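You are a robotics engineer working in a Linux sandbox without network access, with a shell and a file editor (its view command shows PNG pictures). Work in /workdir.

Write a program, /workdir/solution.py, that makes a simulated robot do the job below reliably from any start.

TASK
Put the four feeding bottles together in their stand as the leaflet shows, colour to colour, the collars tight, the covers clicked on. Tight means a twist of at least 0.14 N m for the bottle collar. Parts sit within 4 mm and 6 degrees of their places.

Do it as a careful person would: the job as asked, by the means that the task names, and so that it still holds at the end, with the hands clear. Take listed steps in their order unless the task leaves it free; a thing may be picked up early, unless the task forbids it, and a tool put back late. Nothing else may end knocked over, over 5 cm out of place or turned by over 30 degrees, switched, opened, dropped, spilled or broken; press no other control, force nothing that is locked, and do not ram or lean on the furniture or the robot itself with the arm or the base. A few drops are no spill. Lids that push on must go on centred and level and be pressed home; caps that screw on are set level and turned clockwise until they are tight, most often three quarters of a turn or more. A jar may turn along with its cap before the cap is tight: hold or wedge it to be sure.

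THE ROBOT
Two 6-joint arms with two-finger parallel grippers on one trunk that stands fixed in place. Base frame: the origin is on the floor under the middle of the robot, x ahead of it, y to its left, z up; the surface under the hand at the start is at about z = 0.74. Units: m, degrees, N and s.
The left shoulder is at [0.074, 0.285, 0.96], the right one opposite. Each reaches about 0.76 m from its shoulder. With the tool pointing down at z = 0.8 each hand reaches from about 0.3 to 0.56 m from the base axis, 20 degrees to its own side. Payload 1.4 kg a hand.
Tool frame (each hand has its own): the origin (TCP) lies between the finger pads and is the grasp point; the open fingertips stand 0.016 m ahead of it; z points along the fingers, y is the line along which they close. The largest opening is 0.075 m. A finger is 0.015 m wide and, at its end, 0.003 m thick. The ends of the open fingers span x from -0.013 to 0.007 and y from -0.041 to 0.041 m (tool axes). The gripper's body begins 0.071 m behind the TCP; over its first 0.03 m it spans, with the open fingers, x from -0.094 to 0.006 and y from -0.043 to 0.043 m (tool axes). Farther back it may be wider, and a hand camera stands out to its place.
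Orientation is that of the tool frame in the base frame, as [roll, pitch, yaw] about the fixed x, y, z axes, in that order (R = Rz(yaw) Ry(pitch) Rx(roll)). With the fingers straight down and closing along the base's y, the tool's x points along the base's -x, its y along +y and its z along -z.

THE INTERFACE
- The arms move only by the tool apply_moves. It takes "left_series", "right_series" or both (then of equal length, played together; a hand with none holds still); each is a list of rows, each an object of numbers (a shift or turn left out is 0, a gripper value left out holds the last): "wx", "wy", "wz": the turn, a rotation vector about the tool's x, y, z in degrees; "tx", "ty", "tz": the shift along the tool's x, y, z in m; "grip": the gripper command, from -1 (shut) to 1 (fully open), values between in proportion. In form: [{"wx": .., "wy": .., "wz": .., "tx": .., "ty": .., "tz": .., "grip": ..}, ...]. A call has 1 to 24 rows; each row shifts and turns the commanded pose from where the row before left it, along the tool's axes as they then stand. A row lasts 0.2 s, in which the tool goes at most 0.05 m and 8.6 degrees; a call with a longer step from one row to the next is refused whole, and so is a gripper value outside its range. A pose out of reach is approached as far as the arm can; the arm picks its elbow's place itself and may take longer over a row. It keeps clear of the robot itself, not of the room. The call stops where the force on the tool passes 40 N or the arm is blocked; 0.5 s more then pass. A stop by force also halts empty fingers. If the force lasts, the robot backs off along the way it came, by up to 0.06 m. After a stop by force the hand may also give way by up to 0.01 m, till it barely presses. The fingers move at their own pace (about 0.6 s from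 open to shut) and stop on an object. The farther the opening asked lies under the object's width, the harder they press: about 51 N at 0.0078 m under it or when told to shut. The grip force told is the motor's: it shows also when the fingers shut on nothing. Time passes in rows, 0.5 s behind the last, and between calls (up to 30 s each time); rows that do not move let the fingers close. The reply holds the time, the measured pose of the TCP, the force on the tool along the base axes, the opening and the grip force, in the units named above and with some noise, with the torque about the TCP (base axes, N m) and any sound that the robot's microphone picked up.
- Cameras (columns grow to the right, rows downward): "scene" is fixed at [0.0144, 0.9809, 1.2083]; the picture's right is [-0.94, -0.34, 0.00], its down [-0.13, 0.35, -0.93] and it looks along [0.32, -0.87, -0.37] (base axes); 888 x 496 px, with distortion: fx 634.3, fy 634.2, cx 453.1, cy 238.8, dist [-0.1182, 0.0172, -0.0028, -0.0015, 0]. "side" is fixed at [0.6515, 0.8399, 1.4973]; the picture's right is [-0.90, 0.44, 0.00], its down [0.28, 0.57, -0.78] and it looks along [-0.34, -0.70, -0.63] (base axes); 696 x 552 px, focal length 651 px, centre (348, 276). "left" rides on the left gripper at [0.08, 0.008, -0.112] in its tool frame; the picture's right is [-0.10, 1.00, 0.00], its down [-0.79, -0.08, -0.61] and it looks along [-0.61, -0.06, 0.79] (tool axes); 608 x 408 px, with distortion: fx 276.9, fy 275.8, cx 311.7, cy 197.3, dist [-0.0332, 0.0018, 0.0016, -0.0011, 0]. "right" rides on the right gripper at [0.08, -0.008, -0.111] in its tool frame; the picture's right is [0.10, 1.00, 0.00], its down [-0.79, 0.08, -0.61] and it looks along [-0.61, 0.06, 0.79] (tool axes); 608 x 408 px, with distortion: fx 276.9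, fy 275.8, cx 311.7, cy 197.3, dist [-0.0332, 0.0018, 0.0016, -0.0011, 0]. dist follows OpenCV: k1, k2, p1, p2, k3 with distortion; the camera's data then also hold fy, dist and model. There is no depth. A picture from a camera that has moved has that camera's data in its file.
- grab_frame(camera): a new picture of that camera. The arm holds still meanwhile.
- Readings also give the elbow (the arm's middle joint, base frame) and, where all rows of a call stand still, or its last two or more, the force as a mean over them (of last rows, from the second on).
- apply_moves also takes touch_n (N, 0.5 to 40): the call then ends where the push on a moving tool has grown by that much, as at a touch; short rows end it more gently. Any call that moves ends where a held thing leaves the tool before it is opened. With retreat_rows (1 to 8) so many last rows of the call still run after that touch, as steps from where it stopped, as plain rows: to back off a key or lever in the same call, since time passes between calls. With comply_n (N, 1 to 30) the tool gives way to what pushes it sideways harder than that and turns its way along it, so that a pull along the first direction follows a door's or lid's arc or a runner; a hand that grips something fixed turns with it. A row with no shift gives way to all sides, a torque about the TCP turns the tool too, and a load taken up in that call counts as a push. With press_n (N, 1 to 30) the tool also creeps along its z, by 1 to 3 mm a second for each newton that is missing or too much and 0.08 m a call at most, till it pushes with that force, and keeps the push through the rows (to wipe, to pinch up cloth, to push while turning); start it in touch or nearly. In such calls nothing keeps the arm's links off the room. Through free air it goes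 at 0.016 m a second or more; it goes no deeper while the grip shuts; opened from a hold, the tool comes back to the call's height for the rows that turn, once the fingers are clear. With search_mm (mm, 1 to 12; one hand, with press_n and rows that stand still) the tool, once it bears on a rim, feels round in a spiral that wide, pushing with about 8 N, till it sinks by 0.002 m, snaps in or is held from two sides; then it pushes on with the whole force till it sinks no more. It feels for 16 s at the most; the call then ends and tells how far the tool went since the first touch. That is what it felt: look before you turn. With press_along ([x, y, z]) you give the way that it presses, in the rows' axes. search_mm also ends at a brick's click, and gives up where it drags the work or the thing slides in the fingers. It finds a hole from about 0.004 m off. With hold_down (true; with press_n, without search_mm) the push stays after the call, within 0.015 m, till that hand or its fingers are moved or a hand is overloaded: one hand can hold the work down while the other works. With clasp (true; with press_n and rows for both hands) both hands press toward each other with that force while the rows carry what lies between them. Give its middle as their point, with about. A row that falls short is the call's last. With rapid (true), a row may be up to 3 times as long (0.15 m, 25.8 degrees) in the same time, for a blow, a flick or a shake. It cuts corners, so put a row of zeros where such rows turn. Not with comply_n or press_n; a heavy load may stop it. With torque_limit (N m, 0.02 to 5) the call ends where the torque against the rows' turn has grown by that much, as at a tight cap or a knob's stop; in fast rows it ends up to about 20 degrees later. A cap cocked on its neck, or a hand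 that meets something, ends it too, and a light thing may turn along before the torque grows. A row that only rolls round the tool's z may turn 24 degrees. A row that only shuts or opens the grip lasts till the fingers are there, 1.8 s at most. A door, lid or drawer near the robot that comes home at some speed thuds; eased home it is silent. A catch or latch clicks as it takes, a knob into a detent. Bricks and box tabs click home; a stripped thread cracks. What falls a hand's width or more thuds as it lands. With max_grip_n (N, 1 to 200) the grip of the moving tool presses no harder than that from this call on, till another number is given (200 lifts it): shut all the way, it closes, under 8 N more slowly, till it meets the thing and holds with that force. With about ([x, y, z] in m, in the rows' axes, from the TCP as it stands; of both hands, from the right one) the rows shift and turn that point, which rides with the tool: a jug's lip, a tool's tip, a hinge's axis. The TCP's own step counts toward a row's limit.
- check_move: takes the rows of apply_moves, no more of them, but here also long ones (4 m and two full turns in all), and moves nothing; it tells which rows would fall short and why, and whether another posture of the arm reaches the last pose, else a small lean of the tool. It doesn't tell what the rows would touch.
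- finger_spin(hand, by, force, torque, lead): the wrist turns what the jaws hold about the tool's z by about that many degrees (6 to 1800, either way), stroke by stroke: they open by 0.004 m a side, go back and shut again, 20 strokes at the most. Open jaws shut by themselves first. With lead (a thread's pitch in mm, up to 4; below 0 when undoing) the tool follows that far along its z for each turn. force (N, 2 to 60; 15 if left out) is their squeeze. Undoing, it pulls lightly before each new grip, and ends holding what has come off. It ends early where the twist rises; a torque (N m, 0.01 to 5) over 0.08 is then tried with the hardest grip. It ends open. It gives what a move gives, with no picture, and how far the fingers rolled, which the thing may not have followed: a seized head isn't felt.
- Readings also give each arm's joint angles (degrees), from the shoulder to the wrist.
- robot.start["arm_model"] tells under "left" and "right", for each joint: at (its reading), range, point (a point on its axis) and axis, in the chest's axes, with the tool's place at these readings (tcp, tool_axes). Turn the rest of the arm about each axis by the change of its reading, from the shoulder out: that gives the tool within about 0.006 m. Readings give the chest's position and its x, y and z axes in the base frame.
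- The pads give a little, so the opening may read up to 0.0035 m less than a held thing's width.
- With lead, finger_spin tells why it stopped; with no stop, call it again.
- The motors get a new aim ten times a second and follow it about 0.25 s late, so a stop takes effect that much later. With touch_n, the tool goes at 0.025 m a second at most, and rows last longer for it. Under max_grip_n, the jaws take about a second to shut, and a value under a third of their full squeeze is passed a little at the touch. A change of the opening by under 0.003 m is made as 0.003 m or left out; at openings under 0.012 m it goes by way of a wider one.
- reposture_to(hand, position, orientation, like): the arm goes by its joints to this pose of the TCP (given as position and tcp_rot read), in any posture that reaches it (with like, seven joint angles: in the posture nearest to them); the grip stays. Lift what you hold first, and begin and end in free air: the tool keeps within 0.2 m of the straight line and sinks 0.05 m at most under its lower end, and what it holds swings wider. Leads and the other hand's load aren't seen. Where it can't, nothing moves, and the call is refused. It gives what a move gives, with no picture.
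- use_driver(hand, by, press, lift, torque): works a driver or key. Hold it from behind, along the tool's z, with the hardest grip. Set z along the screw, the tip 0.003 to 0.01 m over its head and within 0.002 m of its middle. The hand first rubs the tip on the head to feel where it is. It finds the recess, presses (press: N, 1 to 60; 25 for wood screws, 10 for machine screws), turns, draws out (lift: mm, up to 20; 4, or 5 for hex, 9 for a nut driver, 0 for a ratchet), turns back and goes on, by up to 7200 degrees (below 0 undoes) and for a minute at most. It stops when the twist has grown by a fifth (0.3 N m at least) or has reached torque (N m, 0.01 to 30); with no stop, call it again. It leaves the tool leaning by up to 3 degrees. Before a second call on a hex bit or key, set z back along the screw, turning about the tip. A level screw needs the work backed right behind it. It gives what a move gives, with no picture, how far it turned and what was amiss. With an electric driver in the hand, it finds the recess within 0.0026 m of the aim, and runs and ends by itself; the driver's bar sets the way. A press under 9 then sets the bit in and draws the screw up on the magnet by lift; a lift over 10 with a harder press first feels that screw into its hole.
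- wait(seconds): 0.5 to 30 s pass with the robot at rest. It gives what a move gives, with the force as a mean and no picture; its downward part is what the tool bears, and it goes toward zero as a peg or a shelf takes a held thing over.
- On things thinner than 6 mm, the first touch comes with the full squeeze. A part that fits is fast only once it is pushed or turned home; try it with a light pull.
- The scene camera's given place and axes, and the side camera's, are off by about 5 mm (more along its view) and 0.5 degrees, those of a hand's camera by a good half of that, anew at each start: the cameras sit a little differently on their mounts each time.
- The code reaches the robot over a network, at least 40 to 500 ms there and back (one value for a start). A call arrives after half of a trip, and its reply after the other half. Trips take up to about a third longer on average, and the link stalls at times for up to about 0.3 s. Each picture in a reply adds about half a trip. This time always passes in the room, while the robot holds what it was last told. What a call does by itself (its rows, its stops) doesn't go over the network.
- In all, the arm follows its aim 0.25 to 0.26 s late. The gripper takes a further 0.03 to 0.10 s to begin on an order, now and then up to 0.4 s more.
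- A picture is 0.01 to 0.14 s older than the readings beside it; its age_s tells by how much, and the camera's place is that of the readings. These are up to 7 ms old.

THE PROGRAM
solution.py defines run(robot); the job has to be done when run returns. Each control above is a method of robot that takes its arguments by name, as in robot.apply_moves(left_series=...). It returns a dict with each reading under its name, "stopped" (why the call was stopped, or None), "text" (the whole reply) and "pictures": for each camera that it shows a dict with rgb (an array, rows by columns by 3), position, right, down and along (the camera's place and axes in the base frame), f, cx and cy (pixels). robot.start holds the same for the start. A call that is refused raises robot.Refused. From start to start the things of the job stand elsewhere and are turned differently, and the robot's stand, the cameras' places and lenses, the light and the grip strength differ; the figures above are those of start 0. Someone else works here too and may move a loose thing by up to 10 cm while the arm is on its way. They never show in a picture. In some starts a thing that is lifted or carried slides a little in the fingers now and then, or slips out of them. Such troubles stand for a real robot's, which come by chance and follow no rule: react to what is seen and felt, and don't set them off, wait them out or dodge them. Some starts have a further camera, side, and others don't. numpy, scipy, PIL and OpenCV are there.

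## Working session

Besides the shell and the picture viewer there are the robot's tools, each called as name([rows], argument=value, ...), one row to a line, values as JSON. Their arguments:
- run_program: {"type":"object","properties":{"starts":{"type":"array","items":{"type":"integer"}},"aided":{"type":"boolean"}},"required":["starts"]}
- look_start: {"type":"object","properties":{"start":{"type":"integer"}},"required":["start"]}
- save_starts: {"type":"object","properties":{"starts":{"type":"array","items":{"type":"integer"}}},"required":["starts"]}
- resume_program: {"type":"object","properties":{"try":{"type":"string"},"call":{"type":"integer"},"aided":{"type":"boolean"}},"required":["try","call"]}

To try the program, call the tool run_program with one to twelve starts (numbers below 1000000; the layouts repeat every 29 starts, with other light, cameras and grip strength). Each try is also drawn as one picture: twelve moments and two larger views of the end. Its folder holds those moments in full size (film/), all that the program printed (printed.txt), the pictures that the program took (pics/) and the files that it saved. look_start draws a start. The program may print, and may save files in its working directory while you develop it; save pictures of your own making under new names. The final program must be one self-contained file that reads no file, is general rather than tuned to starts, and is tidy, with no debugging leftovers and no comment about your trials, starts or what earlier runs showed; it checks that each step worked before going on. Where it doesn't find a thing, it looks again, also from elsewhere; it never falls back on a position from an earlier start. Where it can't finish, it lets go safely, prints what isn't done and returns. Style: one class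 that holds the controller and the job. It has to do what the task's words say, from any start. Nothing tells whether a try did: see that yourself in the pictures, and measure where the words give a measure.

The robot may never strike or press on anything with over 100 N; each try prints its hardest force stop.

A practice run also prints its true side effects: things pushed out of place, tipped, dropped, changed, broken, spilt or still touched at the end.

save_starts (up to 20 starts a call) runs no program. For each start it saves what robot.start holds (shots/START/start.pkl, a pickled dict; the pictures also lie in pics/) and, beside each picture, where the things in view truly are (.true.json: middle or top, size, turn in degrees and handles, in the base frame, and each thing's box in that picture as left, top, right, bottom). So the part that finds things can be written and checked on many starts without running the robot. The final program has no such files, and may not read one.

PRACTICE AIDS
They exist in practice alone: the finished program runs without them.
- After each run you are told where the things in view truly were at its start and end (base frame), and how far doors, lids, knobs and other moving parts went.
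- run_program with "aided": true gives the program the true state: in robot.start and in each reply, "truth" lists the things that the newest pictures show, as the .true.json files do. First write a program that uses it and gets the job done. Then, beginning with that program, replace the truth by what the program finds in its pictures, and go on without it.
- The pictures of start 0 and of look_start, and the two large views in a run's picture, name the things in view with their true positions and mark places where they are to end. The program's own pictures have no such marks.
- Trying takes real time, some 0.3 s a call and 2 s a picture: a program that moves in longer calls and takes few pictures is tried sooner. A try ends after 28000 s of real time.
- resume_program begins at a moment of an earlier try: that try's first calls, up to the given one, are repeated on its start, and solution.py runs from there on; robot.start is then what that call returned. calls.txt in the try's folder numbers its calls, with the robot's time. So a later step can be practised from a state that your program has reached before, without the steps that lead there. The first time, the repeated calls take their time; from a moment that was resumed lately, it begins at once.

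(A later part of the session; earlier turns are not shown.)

```bash
cd /workdir; cat src/e_move.py src/f_survey.py
```

```text
    # ------------------------------------------------------------ keeping clear

    def balls(self, hand, q, gap, load=None):
        """Balls (x, y, z, radius) that fill the arm, the hand and a held part, for each set of joint angles."""
        points, tool = true_arm(hand, self.arms[hand].state, q)
        local = [HAND]
        for z, near, far, thick in FINGER:
            radius = thick / 2
            for x in np.linspace(near + radius, far - radius, 3 if z > -0.05 else 4):
                local.append([[x, side * (gap / 2 + radius), z, radius] for side in (1, -1)])
        if load:
            for radius, low, high in HULLS[load.kind]:
                heights = np.linspace(low, high, 2 + int((high - low) / max(radius, 0.012)))
                heights = np.clip(heights, min(low + radius * 0.6, high), max(high - radius * 0.6, low))
                local.append([[*(load.foot + height * load.axis), radius * 1.1] for height in heights])
        local = np.concatenate(local)
        shares = np.array([[0, 1, 0, 0], [0, 0.67, 0.33, 0], [0, 0.33, 0.67, 0], [0, 0, 1, 0], [0, 0, 0.4, 0.6]])
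        centres = np.concatenate([carry(tool, local[:, :3]), shares @ points], -2)
        return centres, np.r_[local[:, 3], np.full(len(shares), 0.045)]

    def clearance(self, hand, q, other_q, gap, load=None, skip=()):
        """The least distance of the arm from the other arm and everything else, for each set of joint angles."""
        centres, radii = self.balls(hand, q, gap, load)
        low, high = centres.min((0, 1)) - 0.12, centres.max((0, 1)) + 0.12
        room = centres[..., 2] - TABLE + 0.003  # the table's height is known better than the rest
        things = [(part.kind, part.foot, part.axis) for part in self.parts
                  if part.known and not part.hand and not any(part is other for other in skip)]
        for kind, foot, axis in things + self.posts:
            if (low - 0.06 < foot).all() and (foot < high + 0.06).all():
                near = norm(centres - foot) < 0.2
                offsets = centres[near] - foot
                along = offsets @ axis
                out = norm(offsets - along[:, None] * axis)
                for radius, start, end in HULLS[kind]:
                    beyond = np.stack([out - radius, np.maximum(start - along, along - end)], -1)
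                    room[near] = np.minimum(room[near], outside_by(beyond))
        for box in self.fixtures():
            room = np.minimum(room, from_box(centres, *box))
        others, sizes = self.balls(other_hand(hand), other_q, FULL_GAP)
        for centre, size in zip(others, sizes):
            if size > 0.01 and (low < centre).all() and (centre < high).all():
                room = np.minimum(room, norm(centres - centre) - size - 0.01)
        return (room - radii).min(-1)

    def headroom(self, hand, q):
        """How far the arm and its load keep above any loose part, wherever that may have been put."""
        centres, radii = self.balls(hand, q, self.gap(hand), self.arms[hand].held)
        bottles = any(part.kind == "bottle" and not part.fitted and not part.hand for part in self.parts)
        return (centres[..., 2] - radii).min(-1) - TABLE - (0.135 if bottles else 0.065)

    def costs(self, hand, poses, ways, gap, skip=()):
        """How awkward each pose is, with the straight way out of it; infinite where it can't be used."""
        cost = np.full(poses.shape[:-2], np.inf)
        rough = inverse(shifted(poses, -arm_base(hand)))
        usable = ((rough > JOINT_LOW - 5 * DEG) & (rough < JOINT_HIGH + 5 * DEG)).all(-1) & (poses[..., 2, 2] < 0.2)
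        ways = np.broadcast_to(ways, cost.shape + (3,))[usable]
        path = shifted(poses[usable][:, None], np.array([[0], [0.2], [0.55], [1]]) * ways[:, None])
        if len(path):
            q = self.solve(hand, path)
            margin = np.minimum(q - JOINT_LOW, JOINT_HIGH - q).min(1)
            each = 2 * np.exp(-margin / (6 * DEG)).sum(1) + 0.3 * np.abs(q[:, 0, 4])
            each[margin.min(1) < 1.5 * DEG] = np.inf
            for k, weight in enumerate((1.0, 0.7, 0.7, 0.7)):
                left = np.isfinite(each)
                if left.any():
                    room = self.clearance(hand, q[left, k], parked(other_hand(hand)), gap, skip=skip)
                    each[left] += weight * (3 * np.exp(-room / 0.004) + 0.5 * np.exp(-room / 0.015))
                    each[left] += np.select([room > 0.002, room > -0.003], [0, TIGHT_SPOT], np.inf)
            cost[usable] = each
        return cost

    def route(self, hand, goal):
        """Joint angles to pass on a free way to the goal."""
        start, given = self.joints(hand), (self.joints(other_hand(hand)), self.gap(hand), self.arms[hand].held)
        ends = self.clearance(hand, np.array([start, goal]), *given)

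        def safety(path):
            """The share of the wanted margin that a path keeps; near its ends less margin is wanted."""
            q = np.concatenate([np.linspace(a, b, 2 + int(np.abs(b - a).max() / (2.5 * DEG)))
                                for a, b in zip(path, path[1:])])
            tcp, room = forward(q)[1][:, :3, 3], self.clearance(hand, q, *given)
            away = norm(tcp - tcp[[0, -1], None])
            shares = (room + 0.003 - np.minimum(ends, 0.01)[:, None]) / (0.3 * away + 1e-6)
            aside = norm((tcp - tcp[[0, -1], None])[..., :2]).min(0)
            low = (self.headroom(hand, q) < 0) & (aside > 0.08)
            return min(np.maximum(shares.max(0), room / 0.03).min(), 1 - 0.4 * low.any())

        def raised(q, rise):
            pose = forward(q)[1]
            pose = shifted(pose, rise * (UP - 0.4 * heading(q[0])))
            return np.clip(inverse(pose), JOINT_LOW, JOINT_HIGH)

        paths = [[start, raised(start, up), raised(goal, down), goal]
                 for up in (0, 0.05, 0.1, 0.16, 0.22) for down in (0, 0.05, 0.1, 0.16, 0.22)]
        for _ in range(150):
            path = paths[self.random.integers(25)]
            via = raised((start + goal) / 2 + self.random.normal(0, 15 * DEG, 6), self.random.uniform(0, 0.25))
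            paths.append(path[:2] + [via] + path[2:])
        best, safest = 0.15, None
        for tried, path in enumerate(sorted(paths, key=lambda path: norm(np.diff(path, axis=0)).sum())):
            share = safety(path)
            if share > best:
                best, safest = share, path
            if best >= 1 - tried / 150:
                break
        if safest is None:
            raise RuntimeError(f"the {hand} arm has no free way")
        return safest

    # ------------------------------------------------------------ moving

    def call(self, name, **arguments):
        self.reply = getattr(self.robot, name)(**arguments)
        self.heard += str(self.reply.get("heard") or "")
        return self.reply["stopped"]

    def play(self, hand, path, leads=None, **options):
        """Moves through joint readings, aiming ahead by friction's lag and by the leads that a push needs.

        Returns why the robot stopped early, if it did.
        """
        arm = self.arms[hand]
        aims = [arm.aim]
        for q, lead in zip(path, np.zeros(len(path)) if leads is None else leads):
            full = np.sign(q - arm.q) * JOINT_LAG
            arm.q, arm.lag = q, full + (arm.lag - full) * np.exp(-np.abs(q - arm.q) / (0.2 * DEG))
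            aims.extend(steps_between(aims[-1], forward(q + arm.lag + lead)[1], 0.049, 8.5 * DEG))
        arm.aim, steps = aims[-1], np.linalg.inv(aims[:-1]) @ aims[1:]
        rows = [dict(zip(("tx", "ty", "tz", "wx", "wy", "wz"), row.tolist()))
                for row in np.c_[steps[:, :3, 3], rotation_vector(steps[:, :3, :3]) / DEG]]
        if norm(steps[-1, :3, 3]) > 0.012:
            rows.append({"tx": 0.0})  # time for the arm to catch up
        for first in range(0, len(rows), 24):
            if stopped := self.call("apply_moves", **{hand + "_series": rows[first:first + 24]}, **options):
                break
        if stopped or leads is None:  # most of a miss is put down to friction, the rest to the aim
            lag = np.clip(arm.lag + 0.75 * (arm.q - self.joints(hand)), -1.5 * JOINT_LAG, 1.5 * JOINT_LAG)
            arm.q, arm.lag = self.joints(hand), lag * (not stopped)
            arm.aim = forward(arm.q + arm.lag)[1]
        return stopped

    def go(self, hand, path):
        if stopped := self.play(hand, path):
            raise RuntimeError(f"the {hand} arm was stopped: {stopped}")

    def glide(self, hand, pose, step=0.025):
        """Moves straight to a true pose."""
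        start, end = forward(np.array([self.arms[hand].q, self.solve(hand, pose)]))[1]
        self.go(hand, inverse(steps_between(start, end, step, 6 * DEG)))

    def rise(self, hand, height):
        self.glide(hand, shifted(self.tool(hand), height * UP))

    def bear(self, hand, poses, point, forces, way=-UP, **options):
        """Moves through true poses while a point of the tool pushes that way with these forces."""
        q = self.solve(hand, np.broadcast_to(poses, (len(forces), 4, 4)))
        return self.play(hand, q, yielding(q, point, np.c_[forces] * way), **options)

    def miss(self, hand, pose, point=PINCH):
        """How far a point of the tool is from where that pose has it, and by what angle the tool is off."""
        tool = self.tool(hand)
        return (pose - tool)[:3] @ np.r_[point, 1], norm(rotation_vector(pose[:3, :3] @ tool[:3, :3].T))

    def settle(self, hand, pose, within=0.001, point=PINCH):
        """Repeats a straight move till the soft joints have got there."""
        for tried in range(7):
            shift, angle = self.miss(hand, pose, point)
            if norm(shift) < within and angle < 0.5 * DEG + 5 * within:
                break
            if tried > 1 and norm(shift) > 0.008:
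                raise RuntimeError(f"the {hand} hand does not get to its place")
            self.glide(hand, pose)

    def travel(self, hand, q):
        """Goes to these joint angles by a free way."""
        corners, path = self.route(hand, q), []
        for start, goal in zip(corners, corners[1:]):
            fine = np.linspace(start, goal, 200)
            poses = forward(fine)[1]
            steps = np.linalg.inv(poses[:-1]) @ poses[1:]
            rows = np.cumsum(np.maximum(norm(steps[:, :3, 3]) / 0.042,
                                        norm(rotation_vector(steps[:, :3, :3])) / (7.5 * DEG)))
            if rows[-1] > 0.01:
                count = int(rows[-1]) + 1
                path.extend(fine[1:][np.searchsorted(rows, np.arange(1, count + 1) / count * rows[-1] - 1e-9)])
        if path:
            self.go(hand, path)

    def set_gap(self, hand, gap, force=200):
        grip = float(np.clip(2 * gap / FULL_GAP - 1, -1, 1))
        self.call("apply_moves", **{hand + "_series": [{"grip": grip}]}, max_grip_n=force)

    def park(self, hand):
        if norm(parked(hand) - self.joints(hand)) > 10 * DEG:
            self.travel(hand, parked(hand))

    # ------------------------------------------------------------ searching

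    def viewpoint(self, hand, target, azimuth, tilt, distance):
        """The tool pose from which the hand's camera has the target just above the fingers."""
        pose = tool_pose(target, azimuth, tilt)
        eye = self.arms[hand].mount[:3, 3] + distance * np.array([-np.sin(18 * DEG), 0, np.cos(18 * DEG)])
        return shifted(pose, -pose[..., :3, :3] @ eye)

    def survey(self):
        """Looks over the whole table with each hand in turn, and then for whatever has not been seen."""
        views = []
        for hand, side in SIDE.items():
            self.park(other_hand(hand))
            for x, y, azimuth, tilt, distance in SURVEY:
                pose = self.viewpoint(hand, [x, side * y, TABLE], side * azimuth, tilt, distance)
                self.travel(hand, inverse(shifted(pose, -arm_base(hand))))
                view = self.look(hand)
                view.rgb, view.paint = view.rgb.astype(np.uint8), None
                views.append(view)
        if not all(self.search(ring) for ring in self.rings):
            raise RuntimeError("the stand is nowhere to be seen")
        self.find_fixtures(views)
        self.surveyed = True
        for part in self.parts:
            self.search(part)
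        feet = np.array([part.foot for part in self.parts if part.known])
        self.work_area = feet.min(0) + 0.04, feet.max(0)

    def find_fixtures(self, views):
        """Places the drying rack and the leaflet, by their pale footprints on a plan of the table."""
        cell = 0.003
        grid = np.stack(np.meshgrid(np.arange(0.1, 0.95, cell), np.arange(-0.6, 0.6, cell), TABLE + PLATE,
                                    indexing="ij"), -1)[:, :, 0]
        plans = {}
        for hand in SIDE:
            total, count = np.zeros(grid.shape), np.full(grid.shape[:2], 1e-3)
            for view in (view for view in views if view.hand == hand):
                self.aim(view)
                pixels, ray = project(view, grid), unit(grid - view.pose[:3, 3])
                weight = in_sight(view, pixels) * (ray @ view.pose[:3, 2] > 0.5) * ray[..., 2] ** 4
                total, count = total + weight[..., None] * sample(view.rgb, pixels), count + weight
            plans[hand] = total, count
        plan = (sum(total[..., 1] for total, _ in plans.values()) / sum(count for _, count in plans.values()))
        plan[from_box(grid, *self.stand()) < 0.006] = np.median(plan)
        offsets = cell * np.stack(np.meshgrid(*[np.arange(-85, 86)] * 2, 0, indexing="ij"), -1)[:, :, 0]

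        def best_place(half, border, open_behind):
            places = []
            for angle in np.arange(-45, 45.1, 1.5) * DEG:
                local = offsets @ turn(2, angle)
                beyond = (np.abs(local[..., 1::-1]) - half).max(-1)
                inside = ramp(beyond, cell / 2, -cell / 2)
                round_it = (1 - inside) * (beyond < border) * (local[..., 0] < (0 if open_behind else 1))
                score = cv2.filter2D(plan, -1, inside / inside.sum() - round_it / round_it.sum())
                places.append((score.max(), angle, np.unravel_index(score.argmax(), score.shape)))
            _, angle, index = max(places)
            return make_pose(grid[index] - PLATE * UP, turn(2, angle))

        rack, leaflet = best_place(RACK, 0.012, False), best_place(LEAFLET, 0.02, True)
        self.boxes["rack"] = rack, np.array([*RACK[::-1], PLATE])
        self.posts = [("post", foot, UP) for foot in carry(rack, np.outer(np.arange(-1.5, 2), [0, 0.06, 0]))]
        self.boxes["leaflet"] = (leaflet @ make_pose([0.085, 0, 0.12], turn(1, 30 * DEG)),
                                 np.array([0.045, LEAFLET[0] + 0.005, 0.175]))
        on_rack = outside_by(np.abs((grid - rack[:3, 3]) @ rack[:3, :3])[..., 1::-1] - RACK) < -0.004
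        for hand, (total, count) in plans.items():
            colour = np.median(total[on_rack] / count[on_rack, None], 0).astype(np.float32)
            self.arms[hand].rack_hue = cv2.cvtColor(colour[None, None], cv2.COLOR_RGB2HSV)[0, 0, 0]

    def stand(self):
        """The stand's plate as a box, its y along the rings."""
        feet = np.array([ring.foot for ring in self.rings])
        along = np.linalg.svd(feet - feet.mean(0))[2][0]
        return (make_pose(feet.mean(0), turn(2, np.arctan2(along[0], -along[1]))),
                np.array([*STAND[::-1], PLATE]))

    def fixtures(self):
        return [*self.boxes.values()] + ([self.stand()] if self.surveyed else [])

    def inspect(self, point, distance):
        """Looks at a point from a free place in plain sight of it, a different one each time."""
        azimuths, tilts = np.meshgrid(np.arange(0, 360, 15), [-65, -55, 10, 20, 30, 40])
        choices = []
        for hand in SIDE:
            poses = self.viewpoint(hand, point, azimuths.ravel(), tilts.ravel(), distance)
            cost = self.costs(hand, poses, 0.02 * UP, self.gap(hand)) + self.random.uniform(0, 2, len(poses))
            q = self.solve(hand, poses)
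            cost += 0.5 * norm(q - self.joints(hand)) + 5 * (self.headroom(hand, q) < 0)
            sight = unit((poses @ self.arms[hand].mount)[:, :3, 3] - point)
            for eye in self.eyes[-3:]:
                cost += 3 * (norm(sight - unit(eye - point)) < 0.45)
            for part in self.parts:
                if not part.lost and not part.hand and norm((part.foot - point)[:2]) > 0.03:
                    cost += 3 * np.isfinite(ray_hits(part.kind, part.foot, part.axis, point, sight))
            choices.append((cost.min(), hand, poses[cost.argmin()]))
        cost, hand, pose = min(choices, key=lambda choice: choice[0])
        if np.isfinite(cost):
            self.park(other_hand(hand))
            self.travel(hand, self.solve(hand, pose))
            self.look(hand)

    def search(self, part):
        """Looks for a lost part, from where it last was outwards. Returns whether its place is known."""
        def middle():
            return part.foot + part.axis * PAINTED_MIDDLE[part.kind]

        spots = np.array([[x, y, TABLE + 0.03] for x in (0.27, 0.44, 0.61) for y in np.arange(-0.56, 0.6, 0.16)])
        if part.foot.any():
            spots = [middle()] * 3 + list(spots[np.argsort(norm(spots - middle()))])
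        for spot in spots:
            if part.lost:
                self.inspect(spot, 0.3)
            for _ in range(6):
                if not part.lost and part.sightings < 0:  # an odd pose has to hold from other sides, too
                    self.inspect(middle(), 0.25)
        return not part.lost
```

```bash
cd /workdir; cat src/g_plan.py src/h_handle.py
```

```text
    # ------------------------------------------------------------ planning

    def grasps(self, hand, part, grip, place=None, way=None, leans=slice(None)):
        """For each angle between tool and part, the best tool pose that holds it at a place, and its cost.

        Without a place, the part is where it lies. The hand comes along the given way, or else as to pick it up.
        """
        foot, axis = place or self.where(part)
        poses = poses_round(foot + grip.height * axis, axis, LEANS, PINCH + [0, 0, grip.short])
        ways = STANDOFF * way_out(poses[leans], grip) if way is None else way
        cost = np.full(poses.shape[:2], np.inf)
        cost[leans] = self.costs(hand, poses[leans], ways, grip.opening, [part] if place else [])
        return poses[np.arange(len(LEANS)), cost.argmin(1)], cost.min(1)

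    def free_spots(self, part, near, tilt):
        """Places on the table for a part that rests at that tilt, the roomiest and nearest first."""
        low, high = self.work_area
        spots = np.array([[x, y, TABLE + 0.01] for x in np.arange(low[0], high[0], 0.03)
                          for y in np.arange(low[1], high[1], 0.03)])
        room = np.full(len(spots), 0.12)
        for other in self.parts:
            if other.known and not other.hand and other is not part:
                for share in (0, 1):
                    end = other.foot + share * PROFILES[other.kind][-1, 1] * other.axis
                    size = {"ring": 0.075, "bottle": 0.05}.get(other.kind, 0.025)
                    room = np.minimum(room, norm((spots - end)[:, :2]) - size)
        for box in self.fixtures():
            room = np.minimum(room, from_box(spots, *box))
        length = PROFILES[part.kind][-1, 1] * (tilt > 0)
        reach = np.minimum(*(norm((spots - arm_base(hand))[:, :2]) for hand in SIDE))
        merit = np.where(room > max(0.04, 0.01 + length / 2),
                         room - 0.25 * norm((spots - near)[:, :2]) - np.maximum(reach - 0.5, 0), -np.inf)
        while np.isfinite(merit.max()):
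            spot = spots[merit.argmax()] * [1, 1, 0]
            merit[norm((spots - spot)[:, :2]) < 0.05] = -np.inf
            for axis in axes_at([tilt])[::3]:
                yield spot + (TABLE + resting_height(part.kind, axis)) * UP - length / 2 * axis * [1, 1, 0], axis

    def plan(self, part, aside=False):
        """How to bring a part to its seat, or only aside to a spot from which it can be brought there.

        Gives the cost, the hand, the grip, the pose to pick it in, and a spot if it is to be set down first.
        """
        how, usual, best = HANDLING[part.kind], GRIPS[part.kind][0], Record(cost=np.inf)
        awkward = ((np.abs(LEANS) / DEG - how.lean) / 50) ** 2 + 0.5 * (LEANS < 0)
        seat = part.ring.foot + (PLATE + how.seat) * UP, UP
        fits = {hand: self.grasps(hand, part, usual, seat, how.pauses[0] * UP)[1] + awkward for hand in SIDE}
        if aside and min(cost.min() for cost in fits.values()) > TIGHT_SPOT:  # its seat is not free yet
            fits = {hand: awkward for hand in SIDE}
        picks = [(hand, grip, *self.grasps(hand, part, grip)) for hand in SIDE for grip in GRIPS[part.kind]]

        def consider(hand, grip, poses, total, spot):
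            if total.min() < best.cost:
                vars(best).update(cost=total.min(), hand=hand, grip=grip, pose=poses[total.argmin()], spot=spot)

        for hand, grip, poses, cost in picks:
            if grip is usual and not aside:
                consider(hand, grip, poses, cost + fits[hand], None)
        giver, _, _, cost = min(picks, key=lambda pick: pick[3].min())
        taker = min(fits, key=lambda hand: fits[hand].min())
        enough = cost.min() + fits[taker].min() + DETOUR + 3 * RESTING_COST
        near = np.array([0.38, 0.12 * (SIDE[taker] + SIDE[giver]), TABLE])
        for tilt in RESTING_TILTS[part.kind][:2 if part.axis[2] < -0.4 else 1]:
            for tried, spot in enumerate(self.free_spots(part, near, tilt)):
                if best.cost <= enough + tried / 20 or tried > 80:
                    break
                onward = min((self.grasps(hand, part, usual, spot, leans=np.isfinite(cost))[1] + cost).min()
                             for hand, cost in fits.items())
                for hand, grip, poses, cost in picks:
                    total = cost + DETOUR + onward + (grip is not usual) + 200 * grip.short
                    if total.min() < best.cost:
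                        total += self.grasps(hand, part, grip, spot, 0.03 * UP, np.isfinite(cost))[1]
                        consider(hand, grip, poses, total, spot)
        return best

    def pick_cost(self, part):
        return min(self.grasps(hand, part, grip)[1].min() for hand in SIDE for grip in GRIPS[part.kind])

    def in_the_way(self, other, part, cost):
        """Whether a part could be brought to its seat much more easily without another one."""
        if min(self.apart(other, part.ring.foot), self.apart(other, part.foot)) > 0.14:
            return False
        other.known = False
        easier = self.plan(part).cost < cost - TIGHT_SPOT / 2
        other.known = True
        return easier

    def walled_in(self, part):
        """Whether a loose part would be much harder to take with the stand full."""
        if from_box(part.foot, *self.stand()) > 0.15:
            return False
        posts, now = self.posts, self.pick_cost(part)
        self.posts = posts + [(kind, ring.foot + (PLATE + HANDLING[kind].seat) * UP, UP)
                              for ring in self.rings for kind in ("bottle", "cover")]
        later = self.pick_cost(part)
        self.posts = posts
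        return later > now + 4

    # ------------------------------------------------------------ handling

    def pick(self, part, plan):
        """Takes a part up as planned, following it with the camera on the way in."""
        hand, pose, how, planned = plan.hand, plan.pose, HANDLING[part.kind], self.where(part)
        self.park(other_hand(hand))
        self.set_gap(hand, plan.grip.opening)
        way = way_out(pose, plan.grip)
        self.travel(hand, self.solve(hand, shifted(pose, STANDOFF * way)))
        for short, within in ((0.025, 0.003), (0.0, 0.0015)):
            self.doubt([part], [0.002, 0.002, 0], [0, 0, 0.03])
            self.look(hand)
            part.lost |= part.share > 0.4 and part.match < 0.4
            goal = aligned(pose, *planned, *self.where(part))
            if part.lost or norm((goal - pose)[:3, 3]) > 0.008 or angle_between(planned[1], part.axis) > 10 * DEG:
                raise RuntimeError("it is not where it was")
            self.glide(hand, shifted(goal, (short + 0.003) * way), 0.012)
            self.settle(hand, shifted(goal, short * way), within)
        self.set_gap(hand, 0, how.force)
        if not 0.5 * plan.grip.width < self.gap(hand) < plan.grip.opening - 0.003:
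            part.lost = True
            raise RuntimeError("the fingers have missed it")
        tool = self.tool(hand)
        at_stand = from_box(part.foot, *self.stand()) < 0.02 or part.foot[2] > TABLE + 0.03
        foot, axis = ([1, 0, 1] * (vector @ tool[:3, :3]) for vector in (part.foot - tool[:3, 3], part.axis))
        part.hand, part.grip, self.arms[hand].held = hand, plan.grip, part
        self.set_part(part, foot, axis, [0.001, 0.001, 0.001], 0.01)
        self.rise(hand, how.pauses[0] if at_stand else 0.03)
        self.check_hold(part)

    def check_hold(self, part, strict=True):
        """Measures how a part lies in the fingers. Returns how far it has slid."""
        if self.gap(part.hand) < 0.003:
            raise RuntimeError("it has slipped out of the fingers")
        foot, axis = part.foot.copy(), part.axis.copy()
        self.doubt([part], [0.0012, 0.0002, 0.0012], [0.003, 0.02, 0.003], PINCH)
        view = self.look(part.hand)
        if part.match < 0.7:
            self.find_in_fingers(view, part)
        if strict and part.match < 0.45 and part.share > 0.15:
            raise RuntimeError("it does not show in the fingers")
        return max(norm(part.foot - foot), 0.05 * angle_between(part.axis, axis))

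    def placing(self, part, foot, axis, drop):
        """The best tool pose in which to bring the held part down on a place; None if there is none."""
        poses = swung(aligned(self.tool(part.hand), *self.where(part), foot, axis), foot, np.c_[SPINS] * axis)
        cost = self.costs(part.hand, poses, drop * UP, part.grip.opening)
        return poses[cost.argmin()] if np.isfinite(cost.min()) else None

    def put(self, part, place, pauses, strict=True):
        """Sets the held part down where place() says, and lets go. It is checked at two heights on the way."""
        hand, (high, low) = part.hand, pauses

        def above(height):
            return shifted(aligned(pose, *self.where(part, pose), *place()), height * UP)

        for _ in range(4):
            pose = self.placing(part, *place(), high)
            if pose is None:
                raise RuntimeError("the hand cannot put it there")
            self.travel(hand, self.solve(hand, above(high)))
            if self.check_hold(part, strict) < 0.005:
                break
        self.settle(hand, above(high), 0.002, part.foot)
        self.glide(hand, above(low + 0.002), 0.015)
        self.check_hold(part, strict and part.kind != "vent")
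        self.settle(hand, above(low), 0.0012, part.foot)
        self.glide(hand, above(0.6 * low), 0.008)
        short = self.feel_down(part, above, HANDLING[part.kind].press * strict)
        if self.gap(hand) < 0.003:
            raise RuntimeError("it has slipped out of the fingers")
        if strict and part.kind == "teat":  # it goes over the vent's knob only as it gets round again
            for _ in range(2):
                self.set_gap(hand, self.gap(hand) + 0.0033, HANDLING["teat"].force)
                short = self.feel_down(part, above, HANDLING["teat"].press)
        if strict and short > (0.02 if part.kind == "vent" else 0.008):
            raise RuntimeError("it does not go down on its place")
        self.let_go(hand)

    def feel_down(self, part, above, press):
        """Lowers the held part till it stays put under that push. Returns how high over its place it is."""
        def height():
            return -self.miss(part.hand, above(0), part.foot)[0][2]

        force = 0
        for _ in range(14):
            before = height()
            self.bear(part.hand, above(before - 0.005), part.foot, [force])
            stuck = before - height() < 0.0018
            if height() < -0.003 or stuck and force >= press:
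                break
            force = force + 1.5 if stuck else max(force - 1.5, 0)
        self.bear(part.hand, above(height()), part.foot, [force / 2, 0])
        return height()

    def let_go(self, hand):
        """Opens the fingers; a part that they held is taken to be where it was then."""
        part = self.arms[hand].held
        if part:
            self.set_part(part, *self.where(part), 0.004, 0.1)
            part.hand = self.arms[hand].held = None
        self.set_gap(hand, part.grip.opening if part else self.gap(hand) + 0.014)

    def lay_down(self, part, planned=None):
        """Sets the held part down on the table, at the planned spot or at one that the hand can get to."""
        hand, near = part.hand, self.where(part)[0]
        spots = [spot for tilt in RESTING_TILTS[part.kind] for spot in self.free_spots(part, near, tilt)]
        for spot in [planned] * bool(planned) + spots:
            if self.placing(part, *spot, 0.03) is not None:
                self.put(part, lambda: spot, (0.03, 0.012), strict=False)
                lying = abs(spot[1][2]) < 0.9
                self.set_part(part, *spot, [0.004, 0.004, 0.0003], np.array([0.005, 0.005, 0.1]) * lying)
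                self.rise(hand, 0.05)
                self.look(hand)
                return
        raise RuntimeError("there is no room to set it down")

    def free_hand(self, hand):
        """After a setback: opens the fingers, lifts the hand clear, and lays down what it still holds."""
        part = self.arms[hand].held
        self.call("wait", seconds=0.5)
        if part and self.gap(hand) < 0.003:
            self.let_go(hand)
            part.known, part.lost, part.foot[2] = False, True, TABLE
        elif not part and self.reply[hand + "_gripper_force"] > 2:
            self.let_go(hand)
        if self.tool(hand)[2, 3] < TABLE + 0.22:
            self.rise(hand, HANDLING[part.kind].pauses[0] if self.arms[hand].held else 0.05)
        if self.arms[hand].held:
            self.check_hold(part, strict=False)
            self.lay_down(part)

    def recover(self):
        for hand, arm in self.arms.items():
            for _ in range(3):
                try:
                    self.free_hand(hand)
                    break
                except (RuntimeError, self.robot.Refused) as trouble:
                    print(f"The {hand} hand is not free yet: {trouble}.")
            if arm.held:
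                arm.held.lost = True
                self.let_go(hand)
```

```bash
cd /workdir; cat src/i_job.py; cat lib/dev.py
```

```text
    # ------------------------------------------------------------ screwing and pressing

    def stack(self, ring):
        """The parts that sit in a ring, from the bottle up."""
        return [part for part in self.parts if part.ring is ring and part.fitted]

    def wedged(self, poses, ring, leans):
        """Poses that go along with a bottle as it is leant in its ring by these rotation vectors."""
        lift = 0.02 * np.sin(np.minimum(norm(leans), 7 * DEG))
        return shifted(swung(poses, self.stack(ring)[0].foot + 0.016 * UP, leans), np.multiply.outer(lift, UP))

    def bearing_costs(self, hand, poses, way, gap, point, force, skip=()):
        """The costs of poses in which a point of the tool is to push, as the wrist gives way to that."""
        give = np.abs(yielding(self.solve(hand, poses), point, force)[..., 3:]).max(-1) / DEG
        strain = (give / 7) ** 2 + np.select([give < 10, give < 12.5], [0, TIGHT_SPOT], np.inf)
        return self.costs(hand, poses, way, gap, skip) + strain

    def side_pushes(self, ring, size):
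        """Level pushes of that size, each with a cost. They go more along the stand than across, not to tip it."""
        pose = self.stand()[0]
        inward = pose[:3, 1] * np.sign(pose[:3, 1] @ (pose[:3, 3] - ring.foot))
        ways = [(0, 0), (180, 0.3), (45, 1), (-45, 1), (135, 1.2), (-135, 1.2)] if size else [(0, 0)]
        return [(size * turn(2, angle * DEG) @ inward, cost) for angle, cost in ways]

    def choose_stroke(self, collar, force, push, longest):
        """The best clockwise stroke round a collar, bearing down with that force or less and pushing it aside."""
        grip, best = GRIPS["collar"][0], Record(cost=np.inf)
        centre = self.seat(collar)[0] + grip.height * UP
        tilts = np.arange(-55, 56, 5) * DEG
        poses = poses_round(centre, UP, tilts, PINCH)
        for down, penalty in ((force, 0), (0.85 * force, 3), (0.7 * force, 6)):
            for hand in SIDE if best.cost > penalty + 5 else []:
                upright = self.bearing_costs(hand, poses, 0.04 * UP, 0.06, PINCH, -down * UP) + np.c_[tilts] ** 2
                for side, cost in self.side_pushes(collar.ring, push):
                    cost, lean = cost + upright + penalty, WEDGE * np.cross(UP, unit(side))
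                    if push and cost.min() + 2.5 < best.cost:
                        cost += self.bearing_costs(hand, self.wedged(poses, collar.ring, lean), 0 * UP, grip.width,
                                                   PINCH, side - down * UP, self.stack(collar.ring)) / 2
                    worst = cost
                    for steps in range(1, round(longest / SPINS[1]) + 1):
                        worst = np.maximum(worst, np.roll(cost, steps, 1))
                        total = worst.min() + 2.5 * longest / SPINS[steps]
                        if steps > 1 and total < best.cost:
                            pose = shifted(poses.reshape(-1, 4, 4)[worst.argmin()], -centre)
                            best = Record(cost=total, hand=hand, force=down, push=side, lean=lean, pose=pose,
                                          angle=SPINS[steps])
        if not np.isfinite(best.cost):
            raise RuntimeError("no hand can turn it")
        return best

    def turn_collar(self, collar, stroke, start):
        """Grips the collar, turns it through one stroke and lets go. It is tight if it stops the wrist twice."""
        hand, centre = stroke.hand, carry(start, PINCH[None])[0]

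        def sweep(first, last, rows, **options):
            """Moves between two states: the angle turned, the share of the bottle's lean, and the push."""
            angle, share, force = np.linspace(first, last, rows + 1)[1:].T
            poses = self.wedged(swung(start, centre, -np.c_[angle] * UP), collar.ring, np.c_[share] * stroke.lean)
            return self.bear(hand, poses, PINCH, force, np.c_[share] * stroke.push / stroke.force - UP, **options)

        self.set_gap(hand, 0, 40)
        if abs(self.gap(hand) - GRIPS["collar"][0].width) > 0.005:
            raise RuntimeError("the fingers have missed it")
        sweep((0, 0, 0), (0, 0, stroke.force), 5)
        wedge, angle, stops = stroke.lean.any(), 0.0, 0
        if wedge:
            sweep((0, 0, stroke.force), (0, 1, stroke.force), 6)
        while True:
            rows = int((stroke.angle - angle) / ((3.3 if wedge else 7) * DEG)) + 1
            stop = sweep((angle, 1, stroke.force), (stroke.angle, 1, stroke.force), rows, torque_limit=TIGHT_TORQUE)
            turned = (start[:3, :3] @ self.tool(hand)[:3, :3].T @ rotation(stroke.lean))[:2, 0]
            angle = (np.arctan2(turned[1], turned[0]) + 1) % (2 * np.pi) - 1
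            stops += "torque" in str(stop)
            if stops == 2 or "torque" not in str(stop) or angle > stroke.angle - 5 * DEG:
                break
            sweep((angle, 1, 0), (angle, 1, stroke.force), 5)
        force = 0 if stop else stroke.force
        if wedge:
            sweep((angle, 1, force), (angle, 0, force), 4)
        sweep((angle, 0, force), (angle, 0, 0), 4 if force else 1)
        self.set_gap(hand, 0.06)
        back = np.linspace(angle, 0, 2 + int(abs(angle) / (7.5 * DEG)))
        self.go(hand, self.solve(hand, swung(start, centre, -np.c_[back] * UP)))
        return stops == 2

    def screw(self, collar, stroke, angle):
        """Turns a collar stroke by stroke till it is tight, by that angle at most. Returns whether it is tight."""
        hand, stack = stroke.hand, self.stack(collar.ring)

        def start(height=0.0):
            return shifted(stroke.pose, self.seat(collar)[0] + (GRIPS["collar"][0].height - 0.002 + height) * UP)

        self.park(other_hand(hand))
        self.set_gap(hand, 0.06)
        if norm(self.miss(hand, start())[0]) > 0.005 or self.miss(hand, start())[1] > 3 * DEG:
            self.travel(hand, self.solve(hand, start(0.04)))
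            self.look(hand)
            self.settle(hand, start(0.03), 0.002)
            self.glide(hand, start(0.002), 0.012)
        tight = False
        while angle > 0 and not tight:
            self.settle(hand, start(), 0.0015)
            tight, angle = self.turn_collar(collar, stroke, start()), angle - stroke.angle
            self.unsettle(collar.ring, 1 + stroke.lean.any())
            self.doubt([collar], [0, 0, 0.0015], 0.01)
            self.look(hand)
        self.rise(hand, 0.04)
        return tight

    def tighten(self, collar):
        """Runs the collar down with the bottle pushed on the stand, then wedges the bottle in its ring to finish."""
        self.screw(collar, self.choose_stroke(collar, 11, 0, 210 * DEG), 560 * DEG)
        if not any(self.screw(collar, self.choose_stroke(collar, 15, push, 70 * DEG), 200 * DEG) for push in (4, 5.5)):
            raise RuntimeError("it does not come tight")
        bottle = self.stack(collar.ring)[0]
        self.tie(collar, bottle, TIGHT_SEAT, [0.0005, 0.0005, 0.003], 0.04)
        self.verify(collar, fresh=True)
        if (collar.foot - bottle.foot)[2] > TIGHT_SEAT + 0.0025:
            raise RuntimeError("it has not gone down its thread")

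    def click(self, cover):
        """Presses a cover home with the shut fingertips."""
        bottle = self.stack(cover.ring)[0]

        def top():
            return bottle.foot + (HANDLING["cover"].seat + PROFILES["cover"][-1, 1]) * bottle.axis

        tilts, choices = np.arange(-55, 56, 2.5) * DEG, []
        for hand in SIDE:
            for slant in (0, 0.07, 0.14):  # a push that slants outwards spares the wrist of a stretched arm
                out = slant * unit((top() - arm_base(hand)) * [1, 1, 0])
                poses = poses_round(-0.045 * out, UP, tilts, FINGERTIP)
                cost = self.bearing_costs(hand, shifted(poses, top()), 0.04 * UP, 0, FINGERTIP, 20 * (out - UP), [cover])
                cost += 1.5 * np.c_[tilts] ** 2 + 6 * slant
                choices.append((cost.min(), hand, out - UP, poses.reshape(-1, 4, 4)[cost.argmin()]))
        cost, hand, way, pose = min(choices, key=lambda choice: choice[0])
        if not np.isfinite(cost):
            raise RuntimeError("no hand can press it")
        self.park(other_hand(hand))
        self.set_gap(hand, 0, 20)
        self.travel(hand, self.solve(hand, shifted(pose, top() + 0.04 * UP)))
        self.look(hand)
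        self.settle(hand, shifted(pose, top() + 0.008 * UP), 0.0015)
        self.glide(hand, shifted(pose, top()), 0.004)
        force = 0
        while "snap" not in self.heard and force < 32:
            force += 8
            if self.bear(hand, shifted(pose, top()), FINGERTIP, np.linspace(force - 8, force, 5)[1:], way):
                force = 0
                break
        self.bear(hand, shifted(pose, top()), FINGERTIP, np.linspace(force, 0, 6)[1:], way)
        self.rise(hand, 0.04)
        self.set_gap(hand, 0.06)
        self.unsettle(cover.ring)
        self.verify(cover, fresh=True)
        if "snap" not in self.heard:
            raise RuntimeError("it has not clicked")

    # ------------------------------------------------------------ the job

    def seat(self, part):
        """Where a part's foot and axis belong."""
        if part.kind == "bottle":
            return part.ring.foot + PLATE * UP, UP
        bottle = self.stack(part.ring)[0]
        return bottle.foot + HANDLING[part.kind].seat * bottle.axis, bottle.axis.copy()

    def off_seat(self, part):
        """How far a part is from its seat, and by what angle."""
        foot, axis = self.seat(part)
        return norm(part.foot - foot + HANDLING[part.kind].rim * (part.axis - axis)), angle_between(part.axis, axis)

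    @staticmethod
    def apart(part, point):
        """How far a part's axis passes from a point, seen from above."""
        return norm((part.foot + np.linspace(0, PROFILES[part.kind][-1, 1], 7)[:, None] * part.axis - point)[:, :2]).min()

    def unsettle(self, ring, scale=1):
        """Allows for what a touch may have done to a bottle in its ring, and to the stand."""
        standing = self.rings + [part for part in self.parts if part.fitted and part.ring]
        self.doubt(standing, scale * np.array([0.0005, 0.0005, 0]), [0, 0, 0.004 * scale], ring.foot)
        if self.stack(ring):
            self.doubt(self.stack(ring), [0.001, 0.001, 0], 0.003)

    def verify(self, part, fresh=False):
        """Makes sure that a fitted part shows on its seat. If not, it and those above it count as loose."""
        how = HANDLING[part.kind]
        for tried in range(4):
            if fresh or tried:
                self.inspect(part.foot + GRIPS[part.kind][0].height * part.axis, 0.2)
            shift, angle = self.off_seat(part)
            seen = part.match > 0.45 and part.share > 0.15
            if seen and shift < 0.005 and angle < 8 * DEG:
                return
            self.doubt([part], 0.002 * tried, 0.08 * tried, part.foot + how.rim * part.axis)
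        for other in self.stack(part.ring):
            if other.index[0] >= part.index[0]:
                other.fitted = other.done = False
        part.lost = not seen
        raise RuntimeError(f"the {part.kind} does not sit in its place")

    def make_way(self, others):
        """Takes the first of these parts that a hand can get at to a free spot. Returns whether there was one."""
        for other in others:
            plan = self.plan(other, aside=True)
            if np.isfinite(plan.cost):
                self.pick(other, plan)
                self.lay_down(other, plan.spot)
                return True
        return False

    def bring(self, part):
        """Takes a part to its seat, or a step nearer to it. Returns whether it is there."""
        shift, angle = self.off_seat(part)
        if shift > 0.004 or angle > 7 * DEG:
            loose = [other for other in self.parts[4:] if other is not part and not (other.lost or other.fitted)]
            if self.make_way(other for other in loose if self.apart(other, part.ring.foot) < 0.03 or (
                    part.kind == "bottle" != other.kind and not part.setbacks // 3 and self.walled_in(other))):
                return False
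            plan = self.plan(part)
            if plan.cost > TIGHT_SPOT and self.make_way(
                    other for other in loose if self.in_the_way(other, part, plan.cost)):
                return False
            if not np.isfinite(plan.cost):
                raise RuntimeError("no hand can get it to its place")
            self.pick(part, plan)
            if plan.spot:
                self.lay_down(part, plan.spot)
                return False
            self.heard = ""
            self.put(part, lambda: self.seat(part), HANDLING[part.kind].pauses)
            self.unsettle(part.ring)
            if part.kind == "bottle":
                self.tie(part, part.ring, PLATE, [0.0015, 0.0015, 0.0003], 0.012)
            else:
                self.tie(part, self.stack(part.ring)[0], HANDLING[part.kind].seat, 0.0015,
                         0.015 if part.kind == "cover" else 0.035)
            part.fitted = True
            self.rise(plan.hand, 0.045)
            self.look(plan.hand)
        part.fitted = True
        self.verify(part)
        return True

    def advance(self, part):
        """Does the next thing that a part needs."""
        if not all(self.search(wanted) for wanted in (part.ring, part)):
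            part.setbacks += 3
            raise RuntimeError("it is nowhere to be seen")
        if not part.fitted and not self.bring(part):
            part.setbacks += 0.5
            return
        if part.kind == "collar":
            self.verify(self.stack(part.ring)[2])
            self.tighten(part)
        elif part.kind == "cover":
            self.click(part)
        part.done = True

    def next_part(self):
        """Of the parts whose turn it is by the leaflet, the one in hand or else the one that is easiest to take."""
        for level, kind in enumerate(HANDLING):
            due = [part for part in self.parts if part.kind == kind and not part.done and part.setbacks < MOST_SETBACKS
                   and sum(below.done for below in self.stack(part.ring)) == level]
            due = [part for part in due if part.setbacks // 3 == min(other.setbacks for other in due) // 3]
            if len(due) > 1:
                return min(due, key=lambda part: 0 if part.setbacks or part.fitted or part.lost else min(
                    self.grasps(hand, part, GRIPS[kind][0])[1].min() for hand in SIDE))
            if due:
                return due[0]
        return None

    def share_out(self):
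        """Gives each part its ring: by colour, and the vents and teats in their order from right to left."""
        for kind in HANDLING:
            parts, rings = [part for part in self.parts if part.kind == kind], self.rings
            if parts[0].paint == parts[1].paint:
                parts, rings = (sorted(things, key=lambda thing: thing.foot[1]) for things in (parts, rings))
            for part, ring in zip(parts, rings):
                part.ring = ring

    def work(self):
        while part := self.next_part():
            try:
                self.advance(part)
            except (RuntimeError, self.robot.Refused) as trouble:
                print(f"The {part.kind} for the {part.ring.paint} ring: {trouble}.")
                part.setbacks += 1
                self.recover()

    def finish(self):
        """Lets go of everything, takes the hands clear, and tells what is not done."""
        for hand in SIDE:
            try:
                self.let_go(hand)
                self.park(hand)
            except (RuntimeError, self.robot.Refused) as trouble:
                print(f"The {hand} hand is not parked: {trouble}.")
        left = [f"a {part.paint} {part.kind}" for part in self.parts[4:] if not part.done]
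        print("Not done: " + ", ".join(left) + "." if left else "All four bottles are put together.")

    def run(self):
        try:
            self.survey()
            self.share_out()
            self.work()
        except (RuntimeError, self.robot.Refused) as trouble:
            print(f"Stopped: {trouble}.")
        self.finish()


def run(robot):
    BottleJob(robot).run()
from devtools import *
import time,traceback,re
class Wrap:
    def __init__(s,robot,n=0): s.r=robot;s.start=robot.start;s.n=n;s.f=open('log.txt','a');s.truth=None;s.t=0
    def log(s,*a): print(*a,file=s.f,flush=True)
    def __getattr__(s,name):
        if name=='Refused': return s.r.Refused
        def f(**k):
            r=getattr(s.r,name)(**k);s.n+=1
            if r.get('truth'): s.truth=r['truth']
            if 'time_s' in r:
                s.t=r['time_s'];hs=[h for h in SIDE if h+'_series' in k or k.get('hand')==h] or list(SIDE)
                o=' '.join('%s=%s'%(a,len(b) if a.endswith('series') else np.round(b,4) if not isinstance(b,str) else b) for a,b in k.items())
                s.log('  #%d %.1f %s'%(s.n,s.t,o if name=='apply_moves' else name+' '+o),*['%s %s F%s T%s g%.1f/%.0f'%(r[h+'_position'],r[h+'_tcp_rot'],r[h+'_force'],r[h+'_torque'],r[h+'_finger_gap']*1e3,r[h+'_gripper_force']) for h in hs],
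                   *[l for l in r['text'].split('\n') if not re.match('time_s|left_|right_|chest|truth|.*joints allow',l)],*([a+'='+str(b) for a,b in r.items() if not re.match('time_s|left_|right_|chest|truth|text|pictures|stopped|.*joints allow',a)]))
            return r
        return f
class Dev(BottleJob):
    keep=2;cap=2500;EXTRA=('surveyed','work_area','heard','eyes')
    def __init__(s,robot):
        super().__init__(Wrap(robot));s.npic=0;s.log=s.robot.log;os.makedirs('d',exist_ok=True);s.tag=''
    def open_view(s,hand,pic):
        if s.keep: pickle.dump(dict(cam=hand,tag=s.tag,pic=pic,r={k:v for k,v in s.reply.items() if k not in('pictures','text','truth')},job=s.pack() if s.keep>1 else None),open('d/%03d.pkl'%s.npic,'wb'))
        return super().open_view(hand,pic)
    def look(s,hand):
        was=[p.lost for p in s.parts];v=super().look(hand);cv2.imwrite('d/%03d.jpg'%s.npic,overlay(s,v,2)[:620],[1,85])
        s.log('  look %d #%d %s'%(s.npic,s.robot.n,hand),' '.join('%s%s%d'%(p.kind[:3],p.paint[0],p.match*100) for p in s.parts if p.known and p.shown>=8),*['%s:%s%s'%('LOST' if p.lost else 'FOUND',s.nm(p),np.round(p.foot*1e3)) for p,w in zip(s.parts,was) if w!=p.lost and s.surveyed]);s.npic+=1;s.tell();return v
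    watch=None
    def tell(s):
        if s.watch is None or not s.robot.truth: return
        s.log('  TRUTH',*['%s %s yaw %.0f tilt %.0f;'%(KN[t['name']],np.round(np.array(t['centre'])*1e3),t['yaw'],t['tilt']) for t in s.robot.truth if t['name']=='bottle stand' or KN.get(t['name']) in('bottle','collar') and norm((t['centre']-s.watch.foot)[:2])<.04])
    def tighten(s,p):
        s.watch=p.ring
        try: super().tighten(p)
        finally: s.watch=None
    def nm(s,p): return p.kind+str((p.index[0]-2*ARM_SIZE)//6%4)+p.paint[0]
    def advance(s,p):
        if s.robot.t>s.cap: raise SystemError('cap')
        s.nstep=getattr(s,'nstep',0)+1;s.save('%d'%s.robot.n);s.log('STEP',s.nm(p),'ring',p.ring.paint,'setbacks',p.setbacks,'t %.0f cpu %.0f'%(s.robot.t,time.process_time()),p.foot*1e3,p.axis)
        try: super().advance(p)
        except Exception as e: s.log('TROUBLE',s.nm(p),repr(e),[f.name for f in traceback.extract_tb(e.__traceback__)][2:]);raise
    def plan(s,p,aside=False):
        t=time.process_time();r=super().plan(p,aside);s.log(' PLAN %.1f'%r.cost,*([s.nm(p),r.hand,'h%.0f'%(r.grip.height*1e3),'z',r.pose[:3,2],'lean %.0f'%(angle_between(-r.pose[:3,2],p.axis)/DEG),r.spot] if np.isfinite(r.cost) else []),'cpu %.1f'%(time.process_time()-t));return r
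    def check_hold(s,p,strict=True):
        s.old=p.foot.copy(),p.axis.copy()
        try: return super().check_hold(p,strict)
        finally: s.log(' HOLD',s.nm(p),p.foot*1e3,p.axis*100,'m%.2f s%.2f g%.1f'%(p.match,p.share,s.gap(p.hand)*1e3),*(['SLID',d*1e3,'%.0f'%a] if ((a:=angle_between(p.axis,s.old[1])/DEG)>4)|(norm(d:=p.foot-s.old[0]+p.grip.height*(p.axis-s.old[1]))>.0025) else []))
    def let_go(s,h):
        p=s.arms[h].held
        if p and p.ring: f,a=s.where(p);s.log(' LETGO',s.nm(p),(f-s.seat(p)[0])*1e3 if p.kind=='bottle' or s.stack(p.ring) else f*1e3,a*100)
        super().let_go(h)
    def verify(s,p,fresh=False):
        try: super().verify(p,fresh)
        finally: s.log(' VERIFY',s.nm(p),(p.foot+HANDLING[p.kind].rim*(p.axis-s.seat(p)[1])-s.seat(p)[0])*1e3,p.axis*100,'m%.2f s%.2f'%(p.match,p.share))
    def choose_stroke(s,*a):
        r=super().choose_stroke(*a);s.log(' STROKE',r.hand,'cost %.1f angle %.0f'%(r.cost,r.angle/DEG),'z',r.pose[:3,2],'lean',r.lean/DEG);return r
    def film(s,tag,cams=('side',)):
        for c in cams:
            if c in s.robot.start['pictures'] or 1:
                try: r=s.robot.grab_frame(camera=c)
                except Exception: continue
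                cv2.imwrite('d/%s_%s.jpg'%(tag,c),np.asarray(r['pictures'][c]['rgb'])[...,::-1])
    def pack(s):
        ix=lambda p:None if p is None else [q is p for q in s.parts].index(True)
        enc=lambda v:('part',ix(v)) if any(v is q for q in s.parts) else v
        return dict(state=s.state.copy(),cov=s.cov.astype(np.float32),parts=[{k:enc(v) for k,v in vars(p).items() if k not in('foot','axis')} for p in s.parts],
            arms={h:{k:enc(v) for k,v in vars(a).items() if k!='state'} for h,a in s.arms.items()},posts=s.posts,boxes=s.boxes,n=s.robot.n,npic=s.npic,
            extra={k:getattr(s,k) for k in getattr(s,'EXTRA',()) if hasattr(s,k)})
    def unpack(s,d):
        dec=lambda v:s.parts[v[1]] if isinstance(v,tuple) and v and isinstance(v[0],str) and v[0]=='part' else v
        s.state[:]=d['state'];s.cov=d['cov'].astype(float);s.posts=d['posts'];s.boxes=d['boxes'];s.robot.n=d['n'];s.npic=d['npic']
        for p,v in zip(s.parts,d['parts']): vars(p).update({k:dec(x) for k,x in v.items()})
        for h,v in d['arms'].items(): vars(s.arms[h]).update({k:dec(x) for k,x in v.items()})
        vars(s).update(d['extra']);s.random=d.get('rng',s.random)
    def save(s,name):
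        d=s.pack();d['cov']=s.cov.copy();d['rng']=s.random;pickle.dump(d,open('ck_%s.pkl'%name,'wb'));s.log('CHECKPOINT',name,s.robot.n)
    def get(s,kind,paint=None,near=None):
        c=[p for p in s.parts if p.kind==kind and p.known and paint in(None,p.paint)]
        return c[0] if near is None else min(c,key=lambda p:norm((p.foot+p.axis*PROFILES[kind][-1,1]/2)[:2]-near))
def guarded(J,f):
    try: f()
    except BaseException:
        J.log(traceback.format_exc());J.save('crash');raise
def startno(): return int(re.search(r'start(\d+)',os.getcwd()).group(1))
def resumed(robot,path):
    import copy
    st=pickle.load(open('/workdir/shots/%d/start.pkl'%(startno()%29),'rb'));real=robot.start
    class R:
        start=st;Refused=robot.Refused
        def __getattr__(s,n): return getattr(robot,n)
    J=Dev(R());J.unpack(pickle.load(open(path,'rb')));J.reply=real
    if 'time_s' not in real: J.call('wait',seconds=0.5)
    if not all('aim' in a for a in pickle.load(open(path,'rb'))['arms'].values()):
        for h in SIDE: J.arms[h].aim=read_pose(J.reply,h)
    if not all('lag' in a for a in pickle.load(open(path,'rb'))['arms'].values()):
        for h in SIDE: J.arms[h].q=inverse(J.arms[h].aim)
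    return J
```

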